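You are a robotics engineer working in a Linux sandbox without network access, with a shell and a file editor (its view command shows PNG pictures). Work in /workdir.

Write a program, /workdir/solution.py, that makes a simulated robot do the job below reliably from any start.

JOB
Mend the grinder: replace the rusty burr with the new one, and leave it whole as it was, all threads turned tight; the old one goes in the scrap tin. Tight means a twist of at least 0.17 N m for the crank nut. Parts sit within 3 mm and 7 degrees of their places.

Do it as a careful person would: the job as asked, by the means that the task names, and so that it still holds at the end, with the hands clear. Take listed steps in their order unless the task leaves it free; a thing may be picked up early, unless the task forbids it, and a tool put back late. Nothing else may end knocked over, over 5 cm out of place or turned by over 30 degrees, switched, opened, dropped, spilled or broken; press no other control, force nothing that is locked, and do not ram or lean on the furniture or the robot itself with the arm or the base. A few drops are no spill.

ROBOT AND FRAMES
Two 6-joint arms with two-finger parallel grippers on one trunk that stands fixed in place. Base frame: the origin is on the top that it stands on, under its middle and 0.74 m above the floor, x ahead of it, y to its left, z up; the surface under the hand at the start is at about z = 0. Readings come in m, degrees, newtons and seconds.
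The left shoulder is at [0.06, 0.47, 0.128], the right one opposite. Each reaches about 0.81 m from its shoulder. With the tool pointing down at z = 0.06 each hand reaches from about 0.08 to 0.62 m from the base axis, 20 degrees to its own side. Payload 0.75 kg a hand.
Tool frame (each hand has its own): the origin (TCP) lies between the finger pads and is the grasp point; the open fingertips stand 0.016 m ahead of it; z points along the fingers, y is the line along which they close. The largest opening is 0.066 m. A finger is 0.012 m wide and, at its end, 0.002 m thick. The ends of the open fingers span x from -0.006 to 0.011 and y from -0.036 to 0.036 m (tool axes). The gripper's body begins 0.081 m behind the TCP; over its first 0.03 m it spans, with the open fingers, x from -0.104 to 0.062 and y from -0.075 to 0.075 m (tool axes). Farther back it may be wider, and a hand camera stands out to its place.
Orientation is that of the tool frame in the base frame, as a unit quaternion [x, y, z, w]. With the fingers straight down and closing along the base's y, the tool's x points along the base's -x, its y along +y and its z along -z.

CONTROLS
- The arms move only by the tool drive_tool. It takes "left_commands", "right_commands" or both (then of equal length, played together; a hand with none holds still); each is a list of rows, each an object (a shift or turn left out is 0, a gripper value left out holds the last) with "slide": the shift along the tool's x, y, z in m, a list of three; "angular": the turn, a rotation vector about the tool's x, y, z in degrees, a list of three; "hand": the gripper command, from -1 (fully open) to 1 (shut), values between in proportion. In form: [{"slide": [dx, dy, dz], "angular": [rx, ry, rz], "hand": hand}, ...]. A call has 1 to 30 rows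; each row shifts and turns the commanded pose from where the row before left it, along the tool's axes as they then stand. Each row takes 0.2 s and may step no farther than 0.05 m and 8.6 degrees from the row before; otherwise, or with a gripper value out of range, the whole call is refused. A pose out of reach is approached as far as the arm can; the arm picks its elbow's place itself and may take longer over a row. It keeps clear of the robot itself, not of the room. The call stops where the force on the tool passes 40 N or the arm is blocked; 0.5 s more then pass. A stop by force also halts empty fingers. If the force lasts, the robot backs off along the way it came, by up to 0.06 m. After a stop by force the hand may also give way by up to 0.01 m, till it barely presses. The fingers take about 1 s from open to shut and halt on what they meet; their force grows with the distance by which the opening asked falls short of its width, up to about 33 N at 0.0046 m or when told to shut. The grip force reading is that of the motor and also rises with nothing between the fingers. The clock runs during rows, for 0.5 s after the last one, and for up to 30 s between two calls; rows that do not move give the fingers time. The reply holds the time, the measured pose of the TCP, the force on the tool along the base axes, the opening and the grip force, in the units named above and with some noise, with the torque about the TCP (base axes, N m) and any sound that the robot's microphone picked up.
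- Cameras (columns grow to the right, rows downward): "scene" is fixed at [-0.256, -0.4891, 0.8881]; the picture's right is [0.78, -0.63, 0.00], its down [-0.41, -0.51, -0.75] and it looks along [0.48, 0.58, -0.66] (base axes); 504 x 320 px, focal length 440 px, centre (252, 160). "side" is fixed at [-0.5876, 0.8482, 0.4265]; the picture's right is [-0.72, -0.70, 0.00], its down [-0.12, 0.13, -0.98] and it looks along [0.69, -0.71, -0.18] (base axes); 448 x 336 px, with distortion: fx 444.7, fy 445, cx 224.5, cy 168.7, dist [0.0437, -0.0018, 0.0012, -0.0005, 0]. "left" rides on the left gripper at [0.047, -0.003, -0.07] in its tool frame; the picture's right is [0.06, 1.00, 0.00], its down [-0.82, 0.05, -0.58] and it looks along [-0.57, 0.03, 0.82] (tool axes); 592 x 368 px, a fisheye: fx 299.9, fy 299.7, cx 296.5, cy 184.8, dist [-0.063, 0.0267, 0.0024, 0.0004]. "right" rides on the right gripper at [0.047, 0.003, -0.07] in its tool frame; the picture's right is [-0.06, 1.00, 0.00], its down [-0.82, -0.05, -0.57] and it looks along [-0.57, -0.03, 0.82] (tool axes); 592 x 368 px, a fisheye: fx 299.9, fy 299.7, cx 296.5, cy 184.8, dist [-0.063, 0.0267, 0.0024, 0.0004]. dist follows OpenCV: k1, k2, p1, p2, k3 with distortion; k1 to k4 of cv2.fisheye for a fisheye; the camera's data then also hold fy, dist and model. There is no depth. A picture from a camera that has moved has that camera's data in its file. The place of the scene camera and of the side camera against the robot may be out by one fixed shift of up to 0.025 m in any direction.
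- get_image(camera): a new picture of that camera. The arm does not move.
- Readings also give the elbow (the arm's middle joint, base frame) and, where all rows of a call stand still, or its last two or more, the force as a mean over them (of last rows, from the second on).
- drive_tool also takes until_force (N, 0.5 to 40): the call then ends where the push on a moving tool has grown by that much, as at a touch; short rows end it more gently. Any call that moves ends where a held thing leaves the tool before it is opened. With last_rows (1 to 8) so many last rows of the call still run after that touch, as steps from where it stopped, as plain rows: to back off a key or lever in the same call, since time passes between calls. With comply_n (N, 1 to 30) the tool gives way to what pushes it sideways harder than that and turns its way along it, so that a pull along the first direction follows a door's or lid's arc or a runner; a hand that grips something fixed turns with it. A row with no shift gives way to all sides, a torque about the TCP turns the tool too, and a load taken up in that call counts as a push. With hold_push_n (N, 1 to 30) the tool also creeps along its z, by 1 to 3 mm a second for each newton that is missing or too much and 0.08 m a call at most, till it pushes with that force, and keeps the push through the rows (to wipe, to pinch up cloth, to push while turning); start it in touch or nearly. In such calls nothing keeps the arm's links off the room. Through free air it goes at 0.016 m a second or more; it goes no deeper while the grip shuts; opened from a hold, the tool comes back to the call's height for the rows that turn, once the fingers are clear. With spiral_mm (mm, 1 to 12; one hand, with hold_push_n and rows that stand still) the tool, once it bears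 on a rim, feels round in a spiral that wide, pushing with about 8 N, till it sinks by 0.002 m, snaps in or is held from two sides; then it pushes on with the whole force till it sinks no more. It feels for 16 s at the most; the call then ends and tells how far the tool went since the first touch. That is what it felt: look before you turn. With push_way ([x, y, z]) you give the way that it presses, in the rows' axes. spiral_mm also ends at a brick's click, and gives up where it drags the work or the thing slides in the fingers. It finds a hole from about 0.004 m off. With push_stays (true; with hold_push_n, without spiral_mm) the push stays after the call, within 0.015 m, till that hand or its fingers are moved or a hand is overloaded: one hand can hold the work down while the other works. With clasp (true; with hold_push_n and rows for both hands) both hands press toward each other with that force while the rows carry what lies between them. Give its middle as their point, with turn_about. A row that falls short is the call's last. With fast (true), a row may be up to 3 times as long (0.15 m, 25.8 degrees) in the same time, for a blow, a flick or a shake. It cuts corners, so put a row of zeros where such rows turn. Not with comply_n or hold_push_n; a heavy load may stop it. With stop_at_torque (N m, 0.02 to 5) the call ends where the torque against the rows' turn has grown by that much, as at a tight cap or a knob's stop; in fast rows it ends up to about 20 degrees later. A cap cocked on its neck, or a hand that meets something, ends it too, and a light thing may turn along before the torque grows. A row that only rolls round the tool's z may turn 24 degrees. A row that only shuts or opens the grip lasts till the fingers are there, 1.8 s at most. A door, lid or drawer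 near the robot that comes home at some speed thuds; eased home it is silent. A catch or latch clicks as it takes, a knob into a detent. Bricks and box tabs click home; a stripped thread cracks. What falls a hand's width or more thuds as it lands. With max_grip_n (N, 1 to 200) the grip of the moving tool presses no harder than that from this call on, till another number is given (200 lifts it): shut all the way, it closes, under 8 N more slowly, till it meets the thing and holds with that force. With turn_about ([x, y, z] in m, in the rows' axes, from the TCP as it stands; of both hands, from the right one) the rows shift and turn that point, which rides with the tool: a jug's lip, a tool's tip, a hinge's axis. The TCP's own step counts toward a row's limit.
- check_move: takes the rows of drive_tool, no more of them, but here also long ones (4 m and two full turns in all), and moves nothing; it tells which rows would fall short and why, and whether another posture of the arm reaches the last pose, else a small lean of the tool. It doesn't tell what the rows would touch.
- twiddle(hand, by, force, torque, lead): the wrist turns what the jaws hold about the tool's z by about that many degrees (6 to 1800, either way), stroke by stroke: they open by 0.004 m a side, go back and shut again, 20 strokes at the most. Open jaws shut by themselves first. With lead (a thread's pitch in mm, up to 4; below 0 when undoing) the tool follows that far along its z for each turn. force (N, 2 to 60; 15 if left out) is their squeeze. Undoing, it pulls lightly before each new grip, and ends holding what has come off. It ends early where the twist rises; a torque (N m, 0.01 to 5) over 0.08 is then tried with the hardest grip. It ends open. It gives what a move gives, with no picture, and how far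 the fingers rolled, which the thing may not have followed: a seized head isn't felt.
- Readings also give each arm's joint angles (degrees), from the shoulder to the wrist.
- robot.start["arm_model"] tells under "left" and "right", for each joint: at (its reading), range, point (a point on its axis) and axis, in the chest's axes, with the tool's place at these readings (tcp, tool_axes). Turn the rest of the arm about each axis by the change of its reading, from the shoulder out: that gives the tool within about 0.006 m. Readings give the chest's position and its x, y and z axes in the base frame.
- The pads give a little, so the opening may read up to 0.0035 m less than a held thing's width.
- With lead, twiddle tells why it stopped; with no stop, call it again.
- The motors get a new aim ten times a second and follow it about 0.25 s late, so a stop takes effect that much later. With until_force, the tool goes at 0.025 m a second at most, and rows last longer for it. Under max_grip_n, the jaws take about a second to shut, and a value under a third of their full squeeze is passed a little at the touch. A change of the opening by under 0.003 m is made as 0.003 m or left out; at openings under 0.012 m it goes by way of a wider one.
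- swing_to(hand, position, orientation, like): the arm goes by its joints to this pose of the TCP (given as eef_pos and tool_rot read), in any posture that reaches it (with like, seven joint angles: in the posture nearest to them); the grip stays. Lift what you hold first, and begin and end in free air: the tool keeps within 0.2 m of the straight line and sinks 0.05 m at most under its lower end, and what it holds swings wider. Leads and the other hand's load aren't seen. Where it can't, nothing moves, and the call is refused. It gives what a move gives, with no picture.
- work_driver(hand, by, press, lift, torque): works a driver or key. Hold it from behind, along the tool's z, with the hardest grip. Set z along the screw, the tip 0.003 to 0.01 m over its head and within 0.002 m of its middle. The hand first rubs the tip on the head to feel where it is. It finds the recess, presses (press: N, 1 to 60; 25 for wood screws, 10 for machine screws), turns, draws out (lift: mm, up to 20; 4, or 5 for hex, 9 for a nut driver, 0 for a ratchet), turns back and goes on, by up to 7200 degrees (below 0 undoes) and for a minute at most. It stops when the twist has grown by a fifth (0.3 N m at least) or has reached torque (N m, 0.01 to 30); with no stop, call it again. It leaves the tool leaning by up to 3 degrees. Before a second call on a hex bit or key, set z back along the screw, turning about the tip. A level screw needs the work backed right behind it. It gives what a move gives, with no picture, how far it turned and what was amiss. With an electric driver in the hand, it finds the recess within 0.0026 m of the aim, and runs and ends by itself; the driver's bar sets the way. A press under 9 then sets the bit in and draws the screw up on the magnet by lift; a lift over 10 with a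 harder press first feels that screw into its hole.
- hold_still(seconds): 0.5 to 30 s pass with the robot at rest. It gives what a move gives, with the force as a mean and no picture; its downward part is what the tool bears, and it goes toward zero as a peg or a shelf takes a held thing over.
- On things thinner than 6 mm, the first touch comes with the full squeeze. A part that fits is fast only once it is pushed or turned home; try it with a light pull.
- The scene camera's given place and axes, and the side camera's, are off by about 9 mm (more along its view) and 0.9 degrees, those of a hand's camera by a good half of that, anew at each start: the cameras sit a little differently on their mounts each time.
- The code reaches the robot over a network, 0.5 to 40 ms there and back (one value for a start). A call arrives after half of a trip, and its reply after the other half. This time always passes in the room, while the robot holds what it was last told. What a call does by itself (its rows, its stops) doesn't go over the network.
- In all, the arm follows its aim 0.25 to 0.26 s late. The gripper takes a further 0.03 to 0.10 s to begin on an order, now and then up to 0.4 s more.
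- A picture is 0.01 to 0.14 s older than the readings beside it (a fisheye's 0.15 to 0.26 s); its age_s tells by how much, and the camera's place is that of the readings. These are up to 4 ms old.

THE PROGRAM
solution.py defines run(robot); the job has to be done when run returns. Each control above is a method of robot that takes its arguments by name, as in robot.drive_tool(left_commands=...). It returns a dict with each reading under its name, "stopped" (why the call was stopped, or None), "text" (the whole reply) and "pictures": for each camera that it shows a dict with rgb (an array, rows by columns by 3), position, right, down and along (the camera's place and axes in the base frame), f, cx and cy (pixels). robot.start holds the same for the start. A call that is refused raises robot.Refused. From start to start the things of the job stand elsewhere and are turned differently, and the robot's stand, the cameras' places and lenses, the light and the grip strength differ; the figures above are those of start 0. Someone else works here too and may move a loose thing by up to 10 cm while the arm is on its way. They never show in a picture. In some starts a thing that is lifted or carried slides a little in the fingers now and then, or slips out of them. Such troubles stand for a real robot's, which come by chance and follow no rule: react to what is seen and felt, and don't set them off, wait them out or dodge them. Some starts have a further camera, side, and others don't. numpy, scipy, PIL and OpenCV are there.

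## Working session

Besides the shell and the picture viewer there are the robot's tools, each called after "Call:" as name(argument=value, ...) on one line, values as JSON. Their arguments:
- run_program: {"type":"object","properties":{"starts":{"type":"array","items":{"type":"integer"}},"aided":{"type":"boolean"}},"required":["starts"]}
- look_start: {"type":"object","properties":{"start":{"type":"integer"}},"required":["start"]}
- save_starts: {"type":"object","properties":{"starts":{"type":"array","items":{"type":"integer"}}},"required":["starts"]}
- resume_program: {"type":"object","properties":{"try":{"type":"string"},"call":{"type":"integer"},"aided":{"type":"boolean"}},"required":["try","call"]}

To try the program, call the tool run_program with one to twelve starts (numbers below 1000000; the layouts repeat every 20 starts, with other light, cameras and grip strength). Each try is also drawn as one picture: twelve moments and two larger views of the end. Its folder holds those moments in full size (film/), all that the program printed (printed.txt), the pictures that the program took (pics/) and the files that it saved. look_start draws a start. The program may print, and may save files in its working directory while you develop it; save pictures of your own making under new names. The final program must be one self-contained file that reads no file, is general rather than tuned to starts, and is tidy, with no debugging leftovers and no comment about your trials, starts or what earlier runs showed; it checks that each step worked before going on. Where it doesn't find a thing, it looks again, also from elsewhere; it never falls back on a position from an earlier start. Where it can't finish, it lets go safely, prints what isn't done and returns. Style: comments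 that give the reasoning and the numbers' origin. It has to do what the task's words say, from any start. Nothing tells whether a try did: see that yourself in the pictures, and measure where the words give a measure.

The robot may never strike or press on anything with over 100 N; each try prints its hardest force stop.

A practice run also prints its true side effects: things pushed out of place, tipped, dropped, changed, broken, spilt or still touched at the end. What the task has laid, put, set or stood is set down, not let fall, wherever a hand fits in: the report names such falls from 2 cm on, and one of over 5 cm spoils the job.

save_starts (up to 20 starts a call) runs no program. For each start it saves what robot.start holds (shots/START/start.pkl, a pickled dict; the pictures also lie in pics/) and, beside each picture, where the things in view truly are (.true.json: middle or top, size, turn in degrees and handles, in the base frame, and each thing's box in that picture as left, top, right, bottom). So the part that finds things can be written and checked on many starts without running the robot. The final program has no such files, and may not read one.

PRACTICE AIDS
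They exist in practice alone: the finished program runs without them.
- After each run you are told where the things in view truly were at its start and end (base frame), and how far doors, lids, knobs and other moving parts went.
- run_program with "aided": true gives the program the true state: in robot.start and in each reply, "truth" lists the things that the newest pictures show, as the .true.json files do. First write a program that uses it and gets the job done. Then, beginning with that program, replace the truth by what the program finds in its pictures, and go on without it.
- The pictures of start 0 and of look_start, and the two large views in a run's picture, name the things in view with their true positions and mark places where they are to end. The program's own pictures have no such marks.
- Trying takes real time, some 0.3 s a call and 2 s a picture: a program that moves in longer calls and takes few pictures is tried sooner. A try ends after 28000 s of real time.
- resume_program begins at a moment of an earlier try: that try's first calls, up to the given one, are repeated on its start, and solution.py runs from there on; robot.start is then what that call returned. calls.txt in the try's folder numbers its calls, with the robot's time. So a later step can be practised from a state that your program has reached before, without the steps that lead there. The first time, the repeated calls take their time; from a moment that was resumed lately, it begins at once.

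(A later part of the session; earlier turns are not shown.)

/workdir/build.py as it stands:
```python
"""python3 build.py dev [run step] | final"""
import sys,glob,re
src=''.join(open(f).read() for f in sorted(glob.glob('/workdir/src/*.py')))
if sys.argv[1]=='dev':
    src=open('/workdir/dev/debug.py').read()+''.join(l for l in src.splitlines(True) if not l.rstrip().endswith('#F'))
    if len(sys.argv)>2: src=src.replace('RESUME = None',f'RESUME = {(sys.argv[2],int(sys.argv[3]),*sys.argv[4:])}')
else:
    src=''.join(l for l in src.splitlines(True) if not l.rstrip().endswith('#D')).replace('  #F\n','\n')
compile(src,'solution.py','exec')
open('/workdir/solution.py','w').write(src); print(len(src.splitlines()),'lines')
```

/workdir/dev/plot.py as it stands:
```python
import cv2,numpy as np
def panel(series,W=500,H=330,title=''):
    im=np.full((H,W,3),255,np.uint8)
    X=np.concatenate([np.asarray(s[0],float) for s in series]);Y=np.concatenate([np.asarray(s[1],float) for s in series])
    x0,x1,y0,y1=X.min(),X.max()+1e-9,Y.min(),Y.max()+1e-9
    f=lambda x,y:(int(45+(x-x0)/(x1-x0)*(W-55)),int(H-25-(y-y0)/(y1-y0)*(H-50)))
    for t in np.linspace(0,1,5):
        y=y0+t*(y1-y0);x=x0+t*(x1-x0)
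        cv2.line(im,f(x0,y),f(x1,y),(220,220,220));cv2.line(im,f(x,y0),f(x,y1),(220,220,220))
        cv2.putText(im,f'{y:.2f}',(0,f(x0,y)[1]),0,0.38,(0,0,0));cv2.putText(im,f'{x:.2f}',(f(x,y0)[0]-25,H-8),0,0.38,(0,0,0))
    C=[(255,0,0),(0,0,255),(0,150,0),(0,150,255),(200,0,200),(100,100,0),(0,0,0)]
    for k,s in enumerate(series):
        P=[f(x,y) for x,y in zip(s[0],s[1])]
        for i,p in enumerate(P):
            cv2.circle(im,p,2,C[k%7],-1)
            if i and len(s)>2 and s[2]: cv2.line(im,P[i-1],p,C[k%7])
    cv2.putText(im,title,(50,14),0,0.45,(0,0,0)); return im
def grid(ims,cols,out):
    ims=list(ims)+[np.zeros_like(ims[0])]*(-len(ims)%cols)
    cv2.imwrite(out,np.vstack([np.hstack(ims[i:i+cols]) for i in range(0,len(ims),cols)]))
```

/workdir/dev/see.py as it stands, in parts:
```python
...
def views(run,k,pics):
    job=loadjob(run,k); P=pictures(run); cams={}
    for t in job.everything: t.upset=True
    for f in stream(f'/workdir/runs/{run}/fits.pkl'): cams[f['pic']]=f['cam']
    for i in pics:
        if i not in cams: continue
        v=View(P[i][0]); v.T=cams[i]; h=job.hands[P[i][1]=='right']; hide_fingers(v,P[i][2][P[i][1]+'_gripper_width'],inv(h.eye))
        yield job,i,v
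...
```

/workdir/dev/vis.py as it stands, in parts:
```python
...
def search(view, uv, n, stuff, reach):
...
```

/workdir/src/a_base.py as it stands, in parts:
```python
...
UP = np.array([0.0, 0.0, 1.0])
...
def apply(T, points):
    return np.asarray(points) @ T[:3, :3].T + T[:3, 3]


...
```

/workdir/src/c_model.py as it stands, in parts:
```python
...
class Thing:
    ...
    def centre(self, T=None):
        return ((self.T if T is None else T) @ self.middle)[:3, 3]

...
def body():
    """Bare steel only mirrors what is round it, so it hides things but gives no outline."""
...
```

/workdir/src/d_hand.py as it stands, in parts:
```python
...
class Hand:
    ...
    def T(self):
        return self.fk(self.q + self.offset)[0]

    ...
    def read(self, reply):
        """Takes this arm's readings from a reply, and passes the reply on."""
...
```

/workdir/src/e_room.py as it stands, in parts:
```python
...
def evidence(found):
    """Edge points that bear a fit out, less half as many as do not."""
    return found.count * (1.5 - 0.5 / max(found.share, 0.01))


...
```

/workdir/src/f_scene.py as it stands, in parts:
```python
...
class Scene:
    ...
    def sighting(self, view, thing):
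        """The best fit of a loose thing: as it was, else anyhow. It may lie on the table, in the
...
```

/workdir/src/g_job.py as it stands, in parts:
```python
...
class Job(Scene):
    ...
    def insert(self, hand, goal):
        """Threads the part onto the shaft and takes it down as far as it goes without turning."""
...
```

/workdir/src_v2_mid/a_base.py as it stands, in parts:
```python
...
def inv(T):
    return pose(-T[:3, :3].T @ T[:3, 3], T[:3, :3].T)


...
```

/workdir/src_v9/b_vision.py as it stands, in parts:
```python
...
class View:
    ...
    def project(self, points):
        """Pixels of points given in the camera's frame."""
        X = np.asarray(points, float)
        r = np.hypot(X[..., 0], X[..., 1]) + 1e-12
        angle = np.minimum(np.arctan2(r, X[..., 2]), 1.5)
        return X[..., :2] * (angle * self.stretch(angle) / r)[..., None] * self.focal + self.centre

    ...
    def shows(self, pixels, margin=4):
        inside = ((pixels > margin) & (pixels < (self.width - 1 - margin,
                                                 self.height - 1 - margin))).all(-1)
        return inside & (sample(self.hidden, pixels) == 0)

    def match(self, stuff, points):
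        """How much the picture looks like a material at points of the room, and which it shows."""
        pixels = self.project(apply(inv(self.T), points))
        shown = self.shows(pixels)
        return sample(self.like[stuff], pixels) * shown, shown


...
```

```bash
cd /workdir && grep -v "creep\|calibrate\|bite\|stroke" runs/041_start124/out.txt | cut -c1-165 | awk 'NR<75' ; grep -A22 "screw the crank" runs/041_start124/out.txt | grep -v "creep\|calibrate" | cut -c1-165
```

```text
[35 p0 390s] ===== take the crank nut off
[35 p0 390s] checkpoint 1 call 35
[43 p3 402s]     known crank nut 0.0 0
[43 p3 402s]     blob [ 0.36 -0.02  0.01] 0.0 0 0
[43 p3 402s]     known crank nut 0.0 0
[43 p3 402s]     known crank nut 0.0 0
[46 p4 406s]     known crank nut 0.0 0
[46 p4 406s]     blob [0.36 0.08 0.01] 0.0 0 0
[46 p4 406s]     blob [0.41 0.11 0.01] 0.0 0 0
[46 p4 406s]     blob [ 0.25 -0.01  0.12] 0.75 15 92
[46 p4 406s]     blob [0.29 0.01 0.12] 0.0 0 0
[49 p5 414s]     known crank nut 0.0 0
[49 p5 414s]     blob [0.16 0.21 0.01] 0.79 15 46
[49 p5 414s]     blob [0.15 0.23 0.01] 0.89 16 180
[49 p5 414s]     blob [0.24 0.03 0.12] 0.0 0 0
[49 p5 414s]     blob [ 0.28 -0.06  0.12] 0.32 14 180
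[49 p5 414s]   note crank nut at [153.4 232.8   5.5] yaw 93.6 tilt 180.0 | truth@49 [261.  -2. 128.] yaw 157.0 tilt 70
[54 p6 429s]     known crank nut 0.0 0
[58 p7 439s]     known crank nut 0.0 0
[58 p7 439s]     blob [0.26 0.01 0.12] 0.0 0 0
[62 p8 448s]     known crank nut 0.0 0
[62 p8 448s]     blob [ 0.29 -0.11  0.01] 0.0 0 0
[62 p8 448s]     blob [ 0.3  -0.13  0.01] 0.0 0 0
[62 p8 448s]     blob [ 0.27 -0.02  0.12] 0.78 18 5
[62 p8 448s]   note crank nut at [257.7  -7.4 126.2] yaw -44.3 tilt 0.0 | truth@62 [261.  -2. 128.] yaw 157.0 tilt 70
[67 p9 464s]     known crank nut 0.47 23
[67 p9 464s]     blob [0.25 0.   0.12] 0.58 32 92
[67 p9 464s]     blob [ 0.29 -0.03  0.12] 0.26 13 43
[70 p10 472s]     known crank nut 0.0 0
[70 p10 472s]     blob [ 0.25 -0.06  0.12] 0.46 6 43
[74 p11 482s]     known crank nut 0.0 0
[74 p11 482s]     blob [ 0.37 -0.13  0.01] 0.0 0 0
[74 p11 482s]     blob [ 0.29 -0.02  0.12] 0.0 0 0
[78 p12 492s]     known crank nut 0.62 15
[78 p12 492s]     blob [0.21 0.12 0.01] 0.0 0 0
[78 p12 492s]     blob [0.25 0.01 0.12] 0.76 19 63
[78 p12 492s]     blob [ 0.28 -0.04  0.12] 0.31 10 43
[78 p12 492s]   note crank nut at [257.8  -2.6 128.7] yaw -44.3 tilt 63.3 | truth@78 [261.  -2. 128.] yaw 157.0 tilt 70
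[81 p13 500s]     known crank nut 0.78 35
[81 p13 500s]     blob [0.25 0.   0.12] 0.62 28 43
[81 p13 500s]     blob [ 0.29 -0.02  0.12] 0.36 13 74
[81 p13 500s]   note crank nut at [260.6  -1.  130.7] yaw -47.7 tilt 63.4 | truth@81 [261.  -2. 128.] yaw 157.0 tilt 70
[81 p13 500s] SETBACK opening neither hand can move the crank nut from where it lies
[81 p13 500s] plan crank table right 3.24 turn 90 lean 12 table 0
[84 p14 509s] parking crank [ 0.35 -0.18  0.02] 45 0.86 0.86
[96 p16 524s]   at grip [ 1.01  0.61 -1.14  0.13  0.11 -0.02]
[100 p17 528s]   weigh crank [-0.94 -0.21 -1.33 -0.15 -0.28  1.43] 0.72 62
[103 p18 535s]   weigh crank [-0.3   0.19  0.71  0.05 -3.68 -0.5 ] 1.0 84
[115 p18 545s]   down [-0.72  0.99  1.42  0.16  0.04 -0.14] [-0.6 -2.1 11.2]
[121 p19 552s]     known crank 1.0 84
[121 p19 552s]   note crank at [ 349.  -179.6   18.7] yaw -45.3 tilt 0.0 | truth@121 [ 349. -180.   20.] yaw -46.0 tilt 0
[121 p19 552s] plan hopper table right 3.76 turn 90 lean 12 table 0
[124 p20 557s] parking hopper [ 0.29 -0.34  0.03] 29 1.79 1.79
[134 p22 570s]   at grip [ 0.7  -0.19  0.62 -0.01  0.14  0.09]
[139 p23 578s]   weigh hopper [-0.17  0.02 -0.22  0.46 -0.    0.27] 0.71 235
[143 p24 590s]   weigh hopper [ 0.03 -0.02 -0.04 -0.21  0.04 -0.01] 0.76 251
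[154 p24 600s]   down [ 0.66  0.75 -0.75 -0.06  0.22 -0.07] [-3.1 -3.3 14. ]
[160 p25 607s]     known hopper 0.83 174
[160 p25 607s]   note hopper at [ 290.3 -337.8   29.6] yaw -60.1 tilt 0.0 | truth@160 [ 290. -339.   31.] yaw -61.0 tilt 0
[169 p28 623s]     known crank nut 1.0 30
[169 p28 623s]   note crank nut at [257.8  -2.1 129.7] yaw -45.8 tilt 70.6 | truth@169 [261.  -2. 128.] yaw 157.0 tilt 70
[173 p29 634s]     known crank nut 0.55 36
[173 p29 634s]     blob [0.25 0.   0.12] 0.67 44 109
[173 p29 634s]   note crank nut at [256.1  -3.  130.7] yaw 111.6 tilt 108.7 | truth@173 [261.  -2. 128.] yaw 157.0 tilt 70
[173 p29 634s] plan crank nut table right 2.69 turn -120 lean 94 table 43
[177 p30 646s] parking crank nut [ 0.43 -0.26  0.01] 120 9.16 9.16
[181 p31 653s]     known crank nut 0.67 24
[181 p31 653s]     blob [0.26 0.   0.12] 0.72 18 180
[181 p31 653s]   note crank nut at [252.8  -1.3 133.8] yaw 120.6 tilt 108.8 | truth@181 [261.  -2. 128.] yaw 157.0 tilt 70
[184 p32 656s]     known crank nut 0.62 35
[184 p32 656s]     blob [ 0.26 -0.    0.12] 0.7 42 42
[184 p32 656s]   note crank nut at [256.7  -3.5 127. ] yaw 172.9 tilt 41.5 | truth@184 [261.  -2. 128.] yaw 157.0 tilt 70
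[188 p32 661s]   at grip [ 0.37 -0.62 -0.19 -0.1  -0.08 -0.1 ]
[193 p33 668s]   weigh crank nut [-1.76 -0.32  1.06  0.13  8.65 -1.35] 0.7 48
[456 p61 989s] ===== screw the crank nut tight
[456 p61 989s] checkpoint 8 call 456
[459 p62 995s]     known crank nut 0.63 40
[459 p62 995s]     blob [ 0.42 -0.28  0.01] 0.76 41 96
[459 p62 995s]   note crank nut at [ 417.9 -281.5   13.3] yaw -58.9 tilt 96.1 | truth@459 [ 416. -283.   13.] yaw 180.0 tilt 90
[459 p62 995s] plan crank nut seat right 7.06 turn 60 lean 60 table 43
[462 p63 1003s] parking crank nut [ 0.35 -0.18  0.01] 75 7.46 7.46
[466 p64 1010s]     known crank nut 0.77 44
[466 p64 1010s]     blob [ 0.41 -0.28  0.01] 0.7 42 90
[466 p64 1010s]     blob [ 0.43 -0.28  0.01] 0.74 43 36
[466 p64 1010s]   note crank nut at [ 412.5 -281.1   10.8] yaw -57.9 tilt 88.0 | truth@466 [ 416. -283.   13.] yaw 180.0 tilt 90
[469 p65 1013s]     known crank nut 0.95 81
[469 p65 1013s]   note crank nut at [ 416.5 -280.9   12.5] yaw -58.2 tilt 88.1 | truth@469 [ 416. -283.   13.] yaw 180.0 tilt 90
[474 p65 1018s]   at grip [ 0.53 -0.34 -0.23  0.03 -0.01 -0.3 ]
[479 p66 1023s]   weigh crank nut [ 0.01 -0.14 -0.99  0.01 -1.48  0.28] 0.9 60
[483 p67 1031s]   weigh crank nut [ 0.23 -0.04 -0.34  0.   -0.15  0.06] 0.94 63
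```

```bash
cd /workdir && cat dev/see.py; sed -n 1,200p dev/load.py | tail -20
```

```text
"""see.py run ck name pics [known]: sighting of a tumbled thing in some pictures"""
import sys,time; sys.path.insert(0,'/workdir/dev')
from spottest import *
import load
def views(run,k,pics):
    job=loadjob(run,k); P=pictures(run); cams={}
    for t in job.everything: t.upset=True
    for f in stream(f'/workdir/runs/{run}/fits.pkl'): cams[f['pic']]=f['cam']
    for i in pics:
        if i not in cams: continue
        v=View(P[i][0]); v.T=cams[i]; h=job.hands[P[i][1]=='right']; hide_fingers(v,P[i][2][P[i][1]+'_gripper_width'],inv(h.eye))
        yield job,i,v
def zoomed(v,th,T,text,S=266):
    e=outline(v,th.solids,inv(v.T)@T,(),4); px=v.project(apply(inv(v.T),th.points(T))); lo,hi=px.min(0),px.max(0); c=(lo+hi)/2; s=S/2/((hi-lo).max()*0.7+4)
    M=np.array([[-s,0,S/2+s*c[0]],[0,-s,S/2+s*c[1]]]); im=cv2.warpAffine(np.ascontiguousarray(v.rgb[:,:,::-1].clip(0,255).astype(np.uint8)),M,(S,S),flags=cv2.INTER_CUBIC)
    for uv,col in marks(v,e):
        for u in uv: cv2.circle(im,tuple(np.round((M@np.r_[u,1])*8).astype(int)),9,col,-1,cv2.LINE_AA,3)
    cv2.putText(im,text,(3,14),0,0.45,(0,255,255),1); return im
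if __name__=='__main__':
    run,k,name=sys.argv[1:4]; ims=[]
    for job,i,v in views(run,int(k),map(int,sys.argv[4].split(','))):
        th=[t for t in job.everything if t.name==name][0]; th.T=None; t0=time.time(); f=job.sighting(v,th)
        print(i,(th.centre(f.T)*1000).round(),'up',f.T[2,:3],f'tilt {tilt_of(f.T)/DEG:.0f} {f.share:.2f}/{f.count} ev {evidence(f):.0f} {time.time()-t0:.1f}s')
        if f.count: ims.append(zoomed(v,th,f.T,f'{i} {f.share:.2f}/{f.count}'))
    if ims: grid(ims,6,'/workdir/v/a.png')
def shots(path,cam=None):
    L=pickle.load(open(path+'/log.pkl','rb')); out=[]; last=L[0][2]
    for n,k,r in L:
        if n=='note' : continue
        if 'left_eef_pos' in r: last=r
        if n=='get_image' and (cam is None or k['camera']==cam): out.append((View(r['pictures'][k['camera']]),last,k['camera'],r.get('truth')))
    return L[0][2],out
def read_pose(r,cam): return pose(r[cam+'_eef_pos'],Rotation.from_quat(r[cam+'_tool_rot']).as_matrix())

def stream(path):
    f=open(path,'rb')
    while True:
        try: yield pickle.load(f)
        except (EOFError,pickle.UnpicklingError): return
def pictures(run):
    out=[None]; last=None
    for n,k,r in stream(f'/workdir/runs/{run}/log.pkl'):
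        if 'left_eef_pos' in r: last=r
        if n=='get_image': out.append((r['pictures'][k['camera']],k['camera'],last,r.get('truth')))
    return out
```

```bash
cd /workdir && cat > dev/falsedeck.py <<'E'
"""falsedeck.py run... : is a part that lies elsewhere 'found' on top of the grinder?"""
import sys,re,time; sys.path.insert(0,'/workdir/dev')
from see import *
load.say=lambda *a:None
for run in sys.argv[1:]:
    txt=open(f'/workdir/runs/{run}/out.txt').read().split('\n'); k=None; cal={}
    for l in txt:
        m=re.search(r'checkpoint (\d)',l)
        if m: k=int(m[1])
        m=re.match(r'\[\d+ p(\d+) .*calibrate',l)
        if m: cal.setdefault(k,[]).append(int(m[1]))
    # (part, state checkpoint, step whose picture shows that state, which of its pictures)
    for name,ck,step,which in (('nut',2,2,0),('crank',3,3,0),('nut',4,4,0),('crank',4,4,0),('hopper',4,4,0),('new',5,5,-2),('old',5,5,-2),('nut',8,7,-1),('crank',7,6,-1)):
        if name in('new','old'): continue
        if step not in cal: continue
        for job,i,v in views(run,ck,[cal[step][which]]):
            th=getattr(job,name); true=th.centre(); th.T=None; t0=time.time(); f=job.sighting(v,th)
            c=th.centre(f.T); bad=f.count and np.linalg.norm(c-true)>0.03
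            print(run,name,ck,i,'FALSE' if bad else 'ok',(c*1000).round() if f.count else '',f'{f.share:.2f}/{f.count} ev {evidence(f):.0f} {time.time()-t0:.1f}s',flush=True)
    # the empty seat: every picture of steps 4 and 5 after the old burr has left
    pics=sorted({int(m[1]) for l in txt for m in [re.match(r'\[\d+ p(\d+) .*(note rusty|note new)',l)] if m and int(m[1])>12})[:4]
    for name in ('new','old'):
      for job,i,v in views(run,5,pics):
        th=getattr(job,name); true=th.centre(); th.T=None; t0=time.time()
        if not v.shows(v.project(apply(inv(v.T),job.body.T[:3,3]+0.1*UP))[None])[0]: continue
        f=job.sighting(v,th); c=th.centre(f.T); bad=f.count and np.linalg.norm(c-true)>0.03
        print(run,name,5,i,'FALSE' if bad else 'ok',(c*1000).round() if f.count else '',f'{f.share:.2f}/{f.count} ev {evidence(f):.0f} {time.time()-t0:.1f}s',flush=True)
E
export OMP_NUM_THREADS=1; (timeout 560 python3 dev/falsedeck.py 039_start120 039_start121 039_start122 039_start123 > /tmp/f1.txt 2>&1 & timeout 560 python3 dev/falsedeck.py 039_start126 039_start127 039_start131 035_start80 > /tmp/f2.txt 2>&1; wait); cat /tmp/f1.txt /tmp/f2.txt | grep -c " ok"; grep -hv " ok" /tmp/f1.txt /tmp/f2.txt; cat /tmp/f1.txt /tmp/f2.txt | awk '{t=$NF+0; n[$2]++; s[$2]+=t} END{for(k in n) print k,n[k],s[k]/n[k]}'
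```

```text
13
039_start120 crank 7 46 FALSE [281. 105. 113.] 0.58/18 ev 12 8.8s
Traceback (most recent call last):
  File "/workdir/dev/falsedeck.py", line 24, in <module>
    th=getattr(job,name); true=th.centre(); th.T=None; t0=time.time()
                               ~~~~~~~~~^^
  File "core", line 544, in centre
ValueError: matmul: Input operand 0 does not have enough dimensions (has 0, gufunc core with signature (n?,k),(k,m?)->(n?,m?) requires 1)
Traceback (most recent call last):
  File "/workdir/dev/falsedeck.py", line 24, in <module>
    th=getattr(job,name); true=th.centre(); th.T=None; t0=time.time()
                               ~~~~~~~~~^^
  File "core", line 544, in centre
ValueError: matmul: Input operand 0 does not have enough dimensions (has 0, gufunc core with signature (n?,k),(k,m?)->(n?,m?) requires 1)
 2 0
hopper 2 0.1
nut 6 0.383333
true=th.centre(); 2 0
matmul: 2 1
"/workdir/dev/falsedeck.py", 2 0
crank 6 9.18333
"core", 2 0
(most 2 0
```

```bash
cd /workdir && python3 - <<'E'
s=open('dev/falsedeck.py').read()
s=s.replace("""            th=getattr(job,name); true=th.centre(); th.T=None; t0=time.time(); f=job.sighting(v,th)
""","""            th=getattr(job,name); true=th.centre(); th.T=None; t0=time.time(); f=job.sighting(v,th)
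""")
s=s.replace("""        th=getattr(job,name); true=th.centre(); th.T=None; t0=time.time()
        if not""","""        th=getattr(job,name)
        if th.T is not None: true=th.centre()
        th.T=None; t0=time.time()
        if not""")
open('dev/falsedeck.py','w').write(s)
E
export OMP_NUM_THREADS=1; (timeout 570 python3 dev/falsedeck.py 039_start120 039_start121 039_start122 039_start123 035_start81 035_start82 > /tmp/f1.txt 2>&1 & timeout 570 python3 dev/falsedeck.py 039_start126 039_start127 039_start131 035_start80 035_start83 035_start84 > /tmp/f2.txt 2>&1; wait); cat /tmp/f1.txt /tmp/f2.txt | grep -c " ok"; grep -hv " ok" /tmp/f1.txt /tmp/f2.txt; cat /tmp/f1.txt /tmp/f2.txt | awk '{t=$NF+0; n[$2]++; s[$2]+=t} END{for(k in n) print k,n[k],s[k]/n[k]}'
```

```text
105
039_start120 crank 7 46 FALSE [281. 105. 113.] 0.58/18 ev 12 8.5s
039_start121 crank 7 46 FALSE [243. 121. 113.] 0.62/16 ev 11 9.7s
035_start83 old 5 36 FALSE [ 131. -171.   28.] 0.77/23 ev 20 3.7s
new 12 4.5
hopper 12 0.541667
nut 36 0.358333
old 12 1.41667
crank 36 7.44722
```

```bash
cd /workdir && awk '/put the hopper back/{s=1} /put the crank back/{s=0} s' runs/039_start125/out.txt | grep -v "known" | awk '/creep/{last=$0; next} {if(last)print last; last=""; print}' | cut -c1-150; echo; awk '/creep/{last=$0; next} /=====/{print} /peck|home|over gate|weigh/{if(last)print last; last=""; print}' runs/039_start120/out.txt | awk '/seat the new/{s=1} s' | cut -c1-150
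```

```text
[293 p40 472s] ===== put the hopper back
[293 p40 472s] checkpoint 6 call 293
[296 p41 477s]   note hopper at [271.1 379.9  29.9] yaw 66.1 tilt 0.0
[296 p41 477s] plan hopper seat left 0.2 turn -90 lean 12 seat 0
[300 p42 483s]   note hopper at [270.5 379.9  30.6] yaw 66.0 tilt 0.0
[303 p43 486s]   note hopper at [270.4 379.8  30.5] yaw 66.2 tilt 0.0
[307 p43 490s]   at grip [ 0.47  0.33  0.66  0.14 -0.2  -0.04]
[312 p44 495s]   weigh hopper [-0.16  0.05 -0.06  0.16 -0.12  0.11] 0.86 242
[318 p45 510s]   weigh hopper [ 0.07  0.03  0.09  0.04 -0.14  0.1 ] 0.82 234
[318 p45 510s]   over gate [ 1.57 -2.77 62.    0.65  0.2  -0.18] at [292.7  46.9 200. ] yaw -0.6 tilt 0.7
[338 p45 525s]     creep [-0.31 -1.18 40.09 -1.58 -0.43 -0.14] 6.1 [ 6.1 -8.3  6. ]
[338 p45 525s]     peck 0.5500000000000002 0.9526279441628824 0.0
[358 p45 541s]     creep [-0.66 -0.5  16.19 -1.   -1.52 -0.05] 15.5 [ 0.8 -4.8 10. ]
[358 p45 541s]     peck 0.5500000000000002 0.9526279441628824 0.0
[375 p45 554s]     creep [-1.8  -1.11 16.02 -0.52 -3.31 -0.12] 16.9 [-3.2 -7.1  9.4]
[375 p45 554s]     peck -1.1 1.3471114790620885e-16 0.0
[390 p45 566s]     creep [ 0.02 -0.97  3.84 -1.12  0.2  -0.03] 7.2 [ 2.5 -5.5 10.6]
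[390 p45 566s]     peck 0.5500000000000002 0.9526279441628824 0.0
[400 p45 574s]     creep [-0.41 -1.62  3.82  0.48 -1.05  0.12] 8.5 [ 3.  -7.1  8.9]
[400 p45 574s]     peck -1.1 1.3471114790620885e-16 0.0
[414 p45 584s]     creep [ 1.16 -0.18  3.87 -2.23  0.24  0.14] 8.8 [ 10.7 -11.6   8.1]
[414 p45 584s]     peck 0.5500000000000002 -0.9526279441628824 0.0
[422 p45 591s]     creep [ 0.03 -0.27  3.82 -0.55  0.01 -0.03] 6.8 [ 2.1 -1.9 10.7]
[422 p45 591s]     peck 1.1 0.0 2.0
[433 p45 599s]     creep [-0.43 -0.46  3.62 -1.2  -1.19 -0.  ] 10.4 [ 2.3 -5.2  9.5]
[433 p45 599s]     peck -0.5499999999999998 0.9526279441628825 -2.0
[448 p45 611s]     creep [ 0.55 -0.32  3.98 -2.23 -0.24 -0.05] 14.8 [ 7.3 -9.  11.3]
[448 p45 611s]     peck -0.5500000000000006 -0.9526279441628822 2.0
[458 p45 618s]     creep [ 0.91  0.64  3.8  -1.47  0.27  0.02] 10.7 [ 5.8 -3.   6. ]
[458 p45 618s]     peck 1.1634144591899854e-16 1.9 0.0
[468 p45 626s]     creep [ 0.5  -1.16  4.05 -0.4  -0.53  0.04] 7.2 [ 3.2 -6.7 11.3]
[468 p45 626s]     peck -1.6454482671904334 -0.9500000000000002 0.0
[480 p45 635s]     creep [ 2.5   0.74  4.08 -2.46  2.34  0.25] 7.0 [ 6.7  2.9 11.6]
[480 p45 635s]     peck 1.645448267190433 -0.9500000000000008 0.0
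[488 p45 642s]     creep [-0.91  0.02  3.73  0.27 -0.62  0.17] 4.4 [-3.3  4.8 13. ]
[488 p45 642s]     peck 1.6454482671904334 0.9499999999999998 4.0
[502 p45 652s]     creep [-1.64 -1.11  3.94  0.18 -3.27 -0.29] 12.5 [-3.2 -6.3 10.1]
[502 p45 652s]     peck -1.6454482671904334 0.9499999999999998 -4.0
[518 p45 665s]     creep [ 1.99 -0.02  4.22 -2.42  1.17  0.07] 15.6 [ 15.2 -16.5   7.6]
[518 p45 665s]     peck -3.490243377569956e-16 -1.9 4.0
[528 p45 673s]     creep [ 0.49  1.24  3.57 -1.03  0.16  0.12] 6.4 [2.5 4.2 7.1]
[528 p45 673s] SETBACK the hopper does not go on
[533 p46 680s]   weigh hopper [ 0.7   0.02  7.35  2.37  0.5  14.3 ] 0.84 256
[538 p47 686s]   weigh hopper [-0.01  0.02 -0.05  0.08 -0.07 -0.03] 0.83 251
[538 p47 686s]   over gate [-2.27 -1.41 68.93 -0.05  0.42 -0.14] at [288.7  47.9 206.9] yaw -0.5 tilt 0.4
[567 p47 709s]     creep [-0.66 -0.01 12.23 -1.2  -0.29  0.15] 6.7 [ 2.9 -3.2 11.2]
[567 p47 709s]     peck 0.5500000000000002 0.9526279441628824 0.0
[584 p47 722s]     creep [-0.84 -0.52 12.02 -0.19 -1.36 -0.11] 6.8 [ 1.2 -7.   7.3]
[584 p47 722s]     peck -1.1 1.3471114790620885e-16 0.0
[598 p47 733s]     creep [ 0.9  -0.13 11.67 -1.59  0.71  0.09] 7.5 [ 4.  -4.8 10.8]
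[598 p47 733s]     peck 0.5500000000000002 -0.9526279441628824 0.0
[621 p47 751s]     creep [-0.81  0.18  0.04 -1.43 -1.62 -0.06] 6.9 [-2.   6.5 11.2]
[621 p47 751s]   home [-0.81  0.18  0.04 -1.43 -1.62 -0.06] at [292.   47.6 138.1] yaw -0.5 tilt 2.2
[627 p48 757s]   calibrate left [-0.55  0.08 -0.24 -0.27 -0.69 -0.16] 0.97 95
[627 p48 757s]   mounted hopper [ 1.07 -1.16 -1.08 -0.91 -0.51  0.  ] 0.88 at [292.   48.7 136.9] yaw -0.4 tilt 1.0

[237 p34 410s] ===== seat the new burr
[231 p33 403s]     creep [ 1.63 -1.49  1.56 -0.73 -0.66  0.2 ] 4.0 [ 0.4 -4.5 11. ]
[254 p38 434s]   weigh new burr [-1.26 -0.19 -0.03 -0.18  1.49  1.43] 0.76 245
[260 p39 450s]   weigh new burr [-0.02  0.11  0.01  0.34  0.04 -1.71] 0.79 234
[260 p39 450s]   over gate [-0.59 -0.86 23.7  -0.03  0.72  1.4 ] at [243.5 101.3 131.7] yaw -178.3 tilt 0.7
[274 p39 460s]     creep [ 0.69 -1.6   9.34 -1.65 -0.6   0.12] 6.8 [-0.6 -0.4 11.5]
[274 p39 460s]     peck 0.5500000000000002 0.9526279441628824 0.0
[288 p39 471s]     creep [ 1.2  -0.58 10.17 -1.71 -1.    0.05] 7.3 [ 1.3 -2.  10.2]
[288 p39 471s]     peck -1.1 1.3471114790620885e-16 0.0
[308 p39 487s]     creep [ 0.7  -0.34  0.03 -0.5   0.2  -0.07] 0.0 [ 3.5 -4.1 13.2]
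[308 p39 487s]   home [ 0.7  -0.34  0.03 -0.5   0.2  -0.07] at [243.9 101.7 108. ] yaw -179.8 tilt 0.5
[314 p40 494s] ===== put the hopper back
[333 p44 518s]   weigh hopper [-0.14  0.05  1.33 -0.24 -0.61  0.21] 0.89 267
[340 p45 534s]   weigh hopper [ 0.01 -0.04  0.04 -0.08  0.13  0.03] 0.8 239
[340 p45 534s]   over gate [-0.71  0.66 67.81  0.34 -0.02 -0.24] at [243.7 103.1 205.8] yaw 0.0 tilt 0.3
[368 p45 559s]     creep [-0.25 -0.47 11.49 -0.61 -0.59 -0.33] 5.9 [-0.1  0.2 11.5]
[368 p45 559s]     peck 0.5500000000000002 0.9526279441628824 0.0
[388 p45 574s]     creep [-1.03 -0.96 -0.67  0.87 -1.62 -0.08] 7.0 [-2.9 -2.2 13. ]
[388 p45 574s]   home [-1.03 -0.96 -0.67  0.87 -1.62 -0.08] at [244.8 102.7 137.4] yaw 0.2 tilt 1.8
[394 p46 581s] ===== put the crank back
[412 p50 604s]   weigh crank [-0.5   0.06  0.3   0.12 -0.02  0.34] 0.98 161
[416 p51 614s]   weigh crank [ 0.08  0.   -0.01 -0.18  0.21  0.02] 0.98 157
[416 p51 614s]   over gate [-2.23  0.42 35.72  0.87 -0.06  0.21] at [242.6  60.3 224.1] yaw 0.5 tilt 0.9
[436 p51 630s]     creep [ 0.57 -0.9  11.7  -0.78 -0.23 -0.05] 7.9 [ 2.9 -2.7  9.2]
[436 p51 630s]     peck 0.5500000000000002 0.9526279441628824 0.0
[448 p51 640s]     creep [-0.08 -0.87 11.83 -1.01 -0.68 -0.01] 7.0 [ 2.  -2.8 12.3]
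[448 p51 640s]     peck -1.1 1.3471114790620885e-16 0.0
[457 p51 647s]     creep [-0.82 -0.49 11.68 -0.06 -0.24  0.05] 4.9 [ 1.  -1.2 12. ]
[457 p51 647s]     peck 0.5500000000000002 -0.9526279441628824 0.0
[469 p51 656s]     creep [ 0.33 -0.22 11.52 -0.41 -0.1  -0.03] 6.0 [ 0.9 -2.4 10.7]
[469 p51 656s]     peck 1.1 0.0 2.0
[481 p51 666s]     creep [ 0.55 -0.19 11.76  0.18 -0.04  0.31] 6.5 [ 1.  -2.5 10.9]
[481 p51 666s]     peck -0.5499999999999998 0.9526279441628825 -2.0
[508 p51 686s]     creep [-0.75 -0.97 -0.22 -1.66 -1.64 -0.05] 5.9 [ 0.5 -9.3 13. ]
[508 p51 686s]   home [-0.75 -0.97 -0.22 -1.66 -1.64 -0.05] at [243.3  59.9 190. ] yaw 0.2 tilt 2.3
[514 p52 693s] ===== screw the crank nut tight
[533 p56 715s]   weigh crank nut [ 0.77  0.02 -1.38 -0.02 -1.15 -0.01] 0.97 71
[537 p57 725s]   weigh crank nut [ 0.12  0.02 -0.13 -0.06  0.16 -0.02] 0.99 72
[537 p57 725s]   over gate [ 0.8  -2.63 23.57  0.3  -0.4   0.22] at [245.1  99.4 211.6] yaw -44.5 tilt 0.5
[546 p57 732s]     creep [ 0.73  0.69 13.71 -0.13 -0.29  0.29] 6.6 [ 3.4 -7.4  6.9]
[546 p57 732s]     peck 0.5500000000000002 0.9526279441628824 0.0
[556 p57 740s]     creep [-0.33  0.39 13.4  -0.68 -0.25  0.26] 6.6 [ 3.6 -6.6  7.4]
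[556 p57 740s]     peck -1.1 1.3471114790620885e-16 0.0
[571 p57 752s]     creep [-0.05 -0.35  6.02 -0.9  -0.58 -0.28] 7.0 [ 3.4 -6.8  8.3]
[571 p57 752s]   home [-0.05 -0.35  6.02 -0.9  -0.58 -0.28] at [243.2 101.5 194. ] yaw -45.0 tilt 1.1
[641 p58 898s] ===== see that all is in its place
```

```bash
cd /workdir && python3 build.py dev && grep -n "^RESUME" solution.py
```

```text
2308 lines
5:RESUME = None
```

Call:
run_program(starts=[132,133,134,135,136,137,138,139,140,141,142,143])

```text
start 132: the program ran to its end; ended at 942 s after 620 calls; force stops 0; side effects: none; picture: runs/042_start132/film.png
truly, at the start (base frame, m): new burr middle [0.205, 0.163, 0.011], turned -80.0 degrees; grinder hopper middle [0.295, 0.0, 0.138], turned -90.0 degrees; grinder crank middle [0.295, -0.042, 0.189], turned -90.0 degrees; crank nut middle [0.295, 0.0, 0.188], turned -90.0 degrees; rusty burr middle [0.295, 0.0, 0.108], turned -90.0 degrees; scrap tin top [0.24, -0.174, 0.004], turned -77.0 degrees; scrap tin middle [0.24, -0.174, 0.013], turned -77.0 degrees
truly, at the end (base frame, m): new burr middle [0.295, 0.0, 0.108], turned -89.0 degrees; grinder hopper middle [0.295, 0.001, 0.138], turned -91.0 degrees; grinder crank middle [0.295, -0.042, 0.189], turned -91.0 degrees; crank nut middle [0.295, 0.0, 0.189], turned -3.0 degrees; rusty burr middle [0.242, -0.172, 0.015], turned -120.0 degrees; scrap tin top [0.24, -0.174, 0.004], turned -77.0 degrees; scrap tin middle [0.24, -0.174, 0.013], turned -77.0 degrees
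truly, parts that move: grinder drawer slides from 0 (shut) to 65 (open) mm: 0 at the start, 0 to 0 on the way, 0 at the end
The grinder is mended; its crank nut is turned to 0.29 N m.

start 133: the program ran to its end; ended at 1002 s after 722 calls; force stops 0; side effects: none; picture: runs/042_start133/film.png
truly, at the start (base frame, m): new burr middle [0.354, 0.114, 0.011], turned 16.0 degrees; grinder hopper middle [0.245, 0.0, 0.138], turned -90.0 degrees; grinder crank middle [0.245, -0.042, 0.189], turned -90.0 degrees; crank nut middle [0.245, 0.0, 0.188], turned -90.0 degrees; rusty burr middle [0.245, 0.0, 0.108], turned -90.0 degrees; scrap tin top [0.298, -0.256, 0.004], turned -54.0 degrees; grinder drawer middle [0.227, 0.0, 0.028], slid to 0.0 (shut 0.0, open 0.065); scrap tin middle [0.298, -0.256, 0.013], turned -54.0 degrees; leaflet middle [0.587, -0.075, 0.133], turned -93.0 degrees
truly, at the end (base frame, m): new burr middle [0.246, 0.0, 0.108], turned -90.0 degrees; grinder hopper middle [0.245, 0.0, 0.138], turned -89.0 degrees; grinder crank middle [0.245, -0.042, 0.189], turned -90.0 degrees; crank nut middle [0.245, 0.0, 0.189], turned -3.0 degrees; rusty burr middle [0.299, -0.259, 0.015], turned -120.0 degrees; scrap tin top [0.298, -0.256, 0.004], turned -54.0 degrees; scrap tin middle [0.298, -0.256, 0.013], turned -54.0 degrees
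truly, parts that move: grinder drawer slides from 0 (shut) to 65 (open) mm: 0 at the start, 0 to 0 on the way, 0 at the end
Trying again: the new burr does not lie as it did.
Trying again: the crank does not go on.
The grinder is mended; its crank nut is turned to 0.27 N m.

start 134: the program ran to its end; ended at 874 s after 572 calls; force stops 0; side effects: none; picture: runs/042_start134/film.png
truly, at the start (base frame, m): new burr middle [0.19, 0.18, 0.011], turned -51.0 degrees; grinder hopper middle [0.295, 0.05, 0.138], turned -90.0 degrees; grinder crank middle [0.295, 0.008, 0.189], turned -90.0 degrees; crank nut middle [0.295, 0.05, 0.188], turned -90.0 degrees; rusty burr middle [0.295, 0.05, 0.108], turned -90.0 degrees; scrap tin top [0.23, -0.226, 0.004], turned -70.0 degrees; grinder drawer middle [0.277, 0.05, 0.028], slid to 0.0 (shut 0.0, open 0.065); scrap tin middle [0.23, -0.226, 0.013], turned -70.0 degrees
truly, at the end (base frame, m): new burr middle [0.295, 0.05, 0.108], turned -90.0 degrees; grinder hopper middle [0.296, 0.05, 0.138], turned -93.0 degrees; grinder crank middle [0.293, 0.008, 0.189], turned -94.0 degrees; crank nut middle [0.295, 0.05, 0.188], turned -30.0 degrees; rusty burr middle [0.23, -0.223, 0.015], turned -120.0 degrees; scrap tin top [0.23, -0.226, 0.004], turned -70.0 degrees; scrap tin middle [0.23, -0.226, 0.013], turned -70.0 degrees
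truly, parts that move: grinder drawer slides from 0 (shut) to 65 (open) mm: 0 at the start, 0 to 0 on the way, 0 at the end
Trying again: the hopper does not lie as it did.
The grinder is mended; its crank nut is turned to 0.29 N m.

start 135: the program ran to its end; ended at 864 s after 578 calls; force stops 0; side effects: none; picture: runs/042_start135/film.png
truly, at the start (base frame, m): new burr middle [0.309, 0.208, 0.011], turned -171.0 degrees; grinder hopper middle [0.295, 0.05, 0.138], turned -90.0 degrees; grinder crank middle [0.295, 0.008, 0.189], turned -90.0 degrees; crank nut middle [0.295, 0.05, 0.188], turned -90.0 degrees; rusty burr middle [0.295, 0.05, 0.108], turned -90.0 degrees; scrap tin top [0.288, -0.215, 0.004], turned -114.0 degrees; grinder drawer middle [0.277, 0.05, 0.028], slid to 0.0 (shut 0.0, open 0.065); leaflet middle [0.563, 0.08, 0.133], turned -80.0 degrees; scrap tin middle [0.288, -0.215, 0.013], turned -114.0 degrees
truly, at the end (base frame, m): new burr middle [0.295, 0.05, 0.108], turned -91.0 degrees; grinder hopper middle [0.294, 0.05, 0.138], turned -88.0 degrees; grinder crank middle [0.295, 0.008, 0.189], turned -91.0 degrees; crank nut middle [0.295, 0.05, 0.189], turned -19.0 degrees; rusty burr middle [0.289, -0.214, 0.015], turned -122.0 degrees; scrap tin top [0.288, -0.215, 0.004], turned -114.0 degrees; scrap tin middle [0.288, -0.215, 0.013], turned -114.0 degrees
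truly, parts that move: grinder drawer slides from 0 (shut) to 65 (open) mm: 0 at the start, 0 to 0 on the way, 0 at the end
The grinder is mended; its crank nut is turned to 0.33 N m.

start 136: the program ran to its end; ended at 843 s after 526 calls; force stops 0; side effects: none; picture: runs/042_start136/film.png
truly, at the start (base frame, m): new burr middle [0.063, 0.24, 0.011], turned -167.0 degrees; grinder hopper middle [0.295, 0.05, 0.138], turned -90.0 degrees; grinder crank middle [0.295, 0.008, 0.189], turned -90.0 degrees; crank nut middle [0.295, 0.05, 0.188], turned -90.0 degrees; rusty burr middle [0.295, 0.05, 0.108], turned -90.0 degrees; scrap tin top [0.238, -0.222, 0.004], turned -111.0 degrees; scrap tin middle [0.238, -0.222, 0.013], turned -111.0 degrees
truly, at the end (base frame, m): new burr middle [0.295, 0.049, 0.108], turned -91.0 degrees; grinder hopper middle [0.295, 0.05, 0.138], turned -90.0 degrees; grinder crank middle [0.295, 0.008, 0.189], turned -91.0 degrees; crank nut middle [0.295, 0.05, 0.189], turned 13.0 degrees; rusty burr middle [0.237, -0.222, 0.015], turned -121.0 degrees; scrap tin top [0.238, -0.222, 0.004], turned -111.0 degrees; scrap tin middle [0.238, -0.222, 0.013], turned -111.0 degrees
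truly, parts that move: grinder drawer slides from 0 (shut) to 65 (open) mm: 0 at the start, 0 to 0 on the way, 0 at the end
The grinder is mended; its crank nut is turned to 0.31 N m.

start 137: the program ran to its end; ended at 933 s after 617 calls; force stops 0; side effects: none; picture: runs/042_start137/film.png
truly, at the start (base frame, m): new burr middle [0.239, 0.185, 0.011], turned -93.0 degrees; grinder hopper middle [0.295, -0.05, 0.138], turned -90.0 degrees; grinder crank middle [0.295, -0.092, 0.189], turned -90.0 degrees; crank nut middle [0.295, -0.05, 0.188], turned -90.0 degrees; rusty burr middle [0.295, -0.05, 0.108], turned -90.0 degrees; scrap tin top [0.252, -0.255, 0.004], turned -81.0 degrees; grinder drawer middle [0.277, -0.05, 0.028], slid to 0.0 (shut 0.0, open 0.065); scrap tin middle [0.252, -0.255, 0.013], turned -81.0 degrees; leaflet middle [0.589, -0.028, 0.133], turned -103.0 degrees
truly, at the end (base frame, m): new burr middle [0.295, -0.05, 0.108], turned -90.0 degrees; grinder hopper middle [0.295, -0.049, 0.138], turned -90.0 degrees; grinder crank middle [0.295, -0.092, 0.189], turned -91.0 degrees; crank nut middle [0.295, -0.05, 0.189], turned -34.0 degrees; rusty burr middle [0.252, -0.255, 0.015], turned -120.0 degrees; scrap tin top [0.252, -0.255, 0.004], turned -81.0 degrees; scrap tin middle [0.252, -0.255, 0.013], turned -81.0 degrees
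truly, parts that move: grinder drawer slides from 0 (shut) to 65 (open) mm: 0 at the start, 0 to 0 on the way, 0 at the end
Trying again: the crank does not lie as it did.
The grinder is mended; its crank nut is turned to 0.27 N m.

start 138: the program ran to its end; ended at 930 s after 628 calls; force stops 0; side effects: none; picture: runs/042_start138/film.png
truly, at the start (base frame, m): new burr middle [0.099, 0.261, 0.011], turned -103.0 degrees; grinder hopper middle [0.295, 0.15, 0.138], turned -90.0 degrees; grinder crank middle [0.295, 0.108, 0.189], turned -90.0 degrees; crank nut middle [0.295, 0.15, 0.188], turned -90.0 degrees; rusty burr middle [0.295, 0.15, 0.108], turned -90.0 degrees; scrap tin top [0.347, -0.196, 0.004], turned -122.0 degrees; grinder drawer middle [0.277, 0.15, 0.028], slid to 0.0 (shut 0.0, open 0.065); leaflet middle [0.509, 0.141, 0.133], turned -102.0 degrees; scrap tin middle [0.347, -0.196, 0.013], turned -122.0 degrees
truly, at the end (base frame, m): new burr middle [0.295, 0.15, 0.108], turned -90.0 degrees; grinder hopper middle [0.295, 0.15, 0.138], turned -90.0 degrees; grinder crank middle [0.295, 0.108, 0.189], turned -91.0 degrees; crank nut middle [0.295, 0.15, 0.189], turned -16.0 degrees; rusty burr middle [0.349, -0.195, 0.015], turned -180.0 degrees; scrap tin top [0.347, -0.195, 0.004], turned -122.0 degrees; scrap tin middle [0.347, -0.195, 0.013], turned -122.0 degrees; grinder drawer middle [0.277, 0.15, 0.028], slid to 0.0 (shut 0.0, open 0.065)
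truly, parts that move: grinder drawer slides from 0 (shut) to 65 (open) mm: 0 at the start, 0 to 0 on the way, 0 at the end
Trying again: the rusty burr does not lie as it did.
The grinder is mended; its crank nut is turned to 0.26 N m.

start 139: the program ran to its end; ended at 1027 s after 650 calls; force stops 0; side effects: none; picture: runs/042_start139/film.png
truly, at the start (base frame, m): new burr middle [0.339, 0.164, 0.011], turned 141.0 degrees; grinder hopper middle [0.245, 0.0, 0.138], turned -90.0 degrees; grinder crank middle [0.245, -0.042, 0.189], turned -90.0 degrees; crank nut middle [0.245, 0.0, 0.188], turned -90.0 degrees; rusty burr middle [0.245, 0.0, 0.108], turned -90.0 degrees; scrap tin top [0.262, -0.284, 0.004], turned -72.0 degrees; scrap tin middle [0.262, -0.284, 0.013], turned -72.0 degrees; grinder drawer middle [0.227, 0.0, 0.028], slid to 0.0 (shut 0.0, open 0.065); leaflet middle [0.551, 0.006, 0.133], turned -72.0 degrees
truly, at the end (base frame, m): new burr middle [0.246, 0.0, 0.108], turned 90.0 degrees; grinder hopper middle [0.245, 0.0, 0.138], turned -90.0 degrees; grinder crank middle [0.245, -0.042, 0.189], turned -90.0 degrees; crank nut middle [0.245, 0.0, 0.189], turned -17.0 degrees; rusty burr middle [0.261, -0.284, 0.015], turned -121.0 degrees; scrap tin top [0.262, -0.284, 0.004], turned -72.0 degrees; scrap tin middle [0.262, -0.284, 0.013], turned -72.0 degrees
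truly, parts that move: grinder drawer slides from 0 (shut) to 65 (open) mm: 0 at the start, 0 to 0 on the way, 0 at the end
Trying again: the crank slipped out of the fingers.
Trying again: the crank does not lie as it did.
The grinder is mended; its crank nut is turned to 0.28 N m.

start 140: the program ran to its end; ended at 924 s after 597 calls; force stops 0; side effects: none; picture: runs/042_start140/film.png
truly, at the start (base frame, m): new burr middle [0.186, 0.257, 0.011], turned 46.0 degrees; grinder hopper middle [0.245, 0.1, 0.138], turned -90.0 degrees; grinder crank middle [0.245, 0.058, 0.189], turned -90.0 degrees; crank nut middle [0.245, 0.1, 0.188], turned -90.0 degrees; rusty burr middle [0.245, 0.1, 0.108], turned -90.0 degrees; scrap tin top [0.239, -0.068, 0.004], turned 89.0 degrees; grinder drawer middle [0.227, 0.1, 0.028], slid to 0.0 (shut 0.0, open 0.065); leaflet middle [0.469, 0.013, 0.133], turned -97.0 degrees
truly, at the end (base frame, m): new burr middle [0.246, 0.1, 0.108], turned 91.0 degrees; grinder hopper middle [0.245, 0.101, 0.138], turned -90.0 degrees; grinder crank middle [0.245, 0.058, 0.189], turned -91.0 degrees; crank nut middle [0.245, 0.1, 0.189], turned 133.0 degrees; rusty burr middle [0.24, -0.07, 0.015], turned -31.0 degrees; scrap tin top [0.239, -0.068, 0.004], turned 89.0 degrees
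truly, parts that move: grinder drawer slides from 0 (shut) to 65 (open) mm: 0 at the start, 0 to 0 on the way, 0 at the end
Trying again: the crank nut is not where it was.
The grinder is mended; its crank nut is turned to 0.27 N m.

start 141: the program ran to its end; ended at 873 s after 561 calls; force stops 0; side effects: none; picture: runs/042_start141/film.png
truly, at the start (base frame, m): new burr middle [0.094, 0.205, 0.011], turned 87.0 degrees; grinder hopper middle [0.245, 0.1, 0.138], turned -90.0 degrees; grinder crank middle [0.245, 0.058, 0.189], turned -90.0 degrees; crank nut middle [0.245, 0.1, 0.188], turned -90.0 degrees; rusty burr middle [0.245, 0.1, 0.108], turned -90.0 degrees; scrap tin top [0.185, -0.201, 0.004], turned -82.0 degrees; grinder drawer middle [0.227, 0.1, 0.028], slid to 0.0 (shut 0.0, open 0.065); leaflet middle [0.522, 0.113, 0.133], turned -80.0 degrees; scrap tin middle [0.185, -0.201, 0.013], turned -82.0 degrees
truly, at the end (base frame, m): new burr middle [0.246, 0.1, 0.108], turned 91.0 degrees; grinder hopper middle [0.245, 0.1, 0.138], turned -90.0 degrees; grinder crank middle [0.244, 0.058, 0.189], turned -91.0 degrees; crank nut middle [0.245, 0.1, 0.189], turned -10.0 degrees; rusty burr middle [0.187, -0.198, 0.015], turned -93.0 degrees; scrap tin top [0.185, -0.201, 0.004], turned -82.0 degrees; scrap tin middle [0.185, -0.201, 0.013], turned -82.0 degrees
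truly, parts that move: grinder drawer slides from 0 (shut) to 65 (open) mm: 0 at the start, 0 to 0 on the way, 0 at the end
The grinder is mended; its crank nut is turned to 0.28 N m.

start 142: the program ran to its end; ended at 932 s after 630 calls; force stops 0; side effects: none; picture: runs/042_start142/film.png
truly, at the start (base frame, m): new burr middle [0.257, 0.276, 0.011], turned 43.0 degrees; grinder hopper middle [0.195, 0.0, 0.138], turned -90.0 degrees; grinder crank middle [0.195, -0.042, 0.189], turned -90.0 degrees; crank nut middle [0.195, 0.0, 0.188], turned -90.0 degrees; rusty burr middle [0.195, 0.0, 0.108], turned -90.0 degrees; scrap tin top [0.273, -0.288, 0.004], turned -51.0 degrees; scrap tin middle [0.273, -0.288, 0.013], turned -51.0 degrees; leaflet middle [0.536, -0.053, 0.133], turned -96.0 degrees; grinder drawer middle [0.177, 0.0, 0.028], slid to 0.0 (shut 0.0, open 0.065)
truly, at the end (base frame, m): new burr middle [0.195, 0.0, 0.108], turned -89.0 degrees; grinder hopper middle [0.194, 0.0, 0.138], turned -88.0 degrees; grinder crank middle [0.195, -0.042, 0.189], turned -91.0 degrees; crank nut middle [0.195, 0.0, 0.189], turned -35.0 degrees; rusty burr middle [0.271, -0.284, 0.015], turned -150.0 degrees; scrap tin top [0.273, -0.287, 0.004], turned -51.0 degrees; scrap tin middle [0.273, -0.287, 0.013], turned -51.0 degrees
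truly, parts that move: grinder drawer slides from 0 (shut) to 65 (open) mm: 0 at the start, 0 to 0 on the way, 0 at the end
Trying again: the hopper slipped out of the fingers.
Trying again: the hopper does not lie as it did.
The grinder is mended; its crank nut is turned to 0.30 N m.

start 143: the program ran to its end; ended at 820 s after 541 calls; force stops 0; side effects: none; picture: runs/042_start143/film.png
truly, at the start (base frame, m): new burr middle [0.124, -0.052, 0.011], turned -66.0 degrees; grinder hopper middle [0.195, 0.1, 0.138], turned -90.0 degrees; grinder crank middle [0.195, 0.058, 0.189], turned -90.0 degrees; crank nut middle [0.195, 0.1, 0.188], turned -90.0 degrees; rusty burr middle [0.195, 0.1, 0.108], turned -90.0 degrees; scrap tin top [0.121, -0.204, 0.004], turned -119.0 degrees; scrap tin middle [0.121, -0.204, 0.013], turned -119.0 degrees
truly, at the end (base frame, m): new burr middle [0.195, 0.101, 0.108], turned -90.0 degrees; grinder hopper middle [0.196, 0.1, 0.138], turned -91.0 degrees; grinder crank middle [0.195, 0.058, 0.189], turned -91.0 degrees; crank nut middle [0.195, 0.1, 0.189], turned -4.0 degrees; rusty burr middle [0.12, -0.203, 0.015], turned -90.0 degrees; scrap tin top [0.121, -0.204, 0.004], turned -119.0 degrees; scrap tin middle [0.121, -0.204, 0.013], turned -119.0 degrees
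truly, parts that move: grinder drawer slides from 0 (shut) to 65 (open) mm: 0 at the start, 0 to 0 on the way, 0 at the end
The grinder is mended; its crank nut is turned to 0.31 N m.
```

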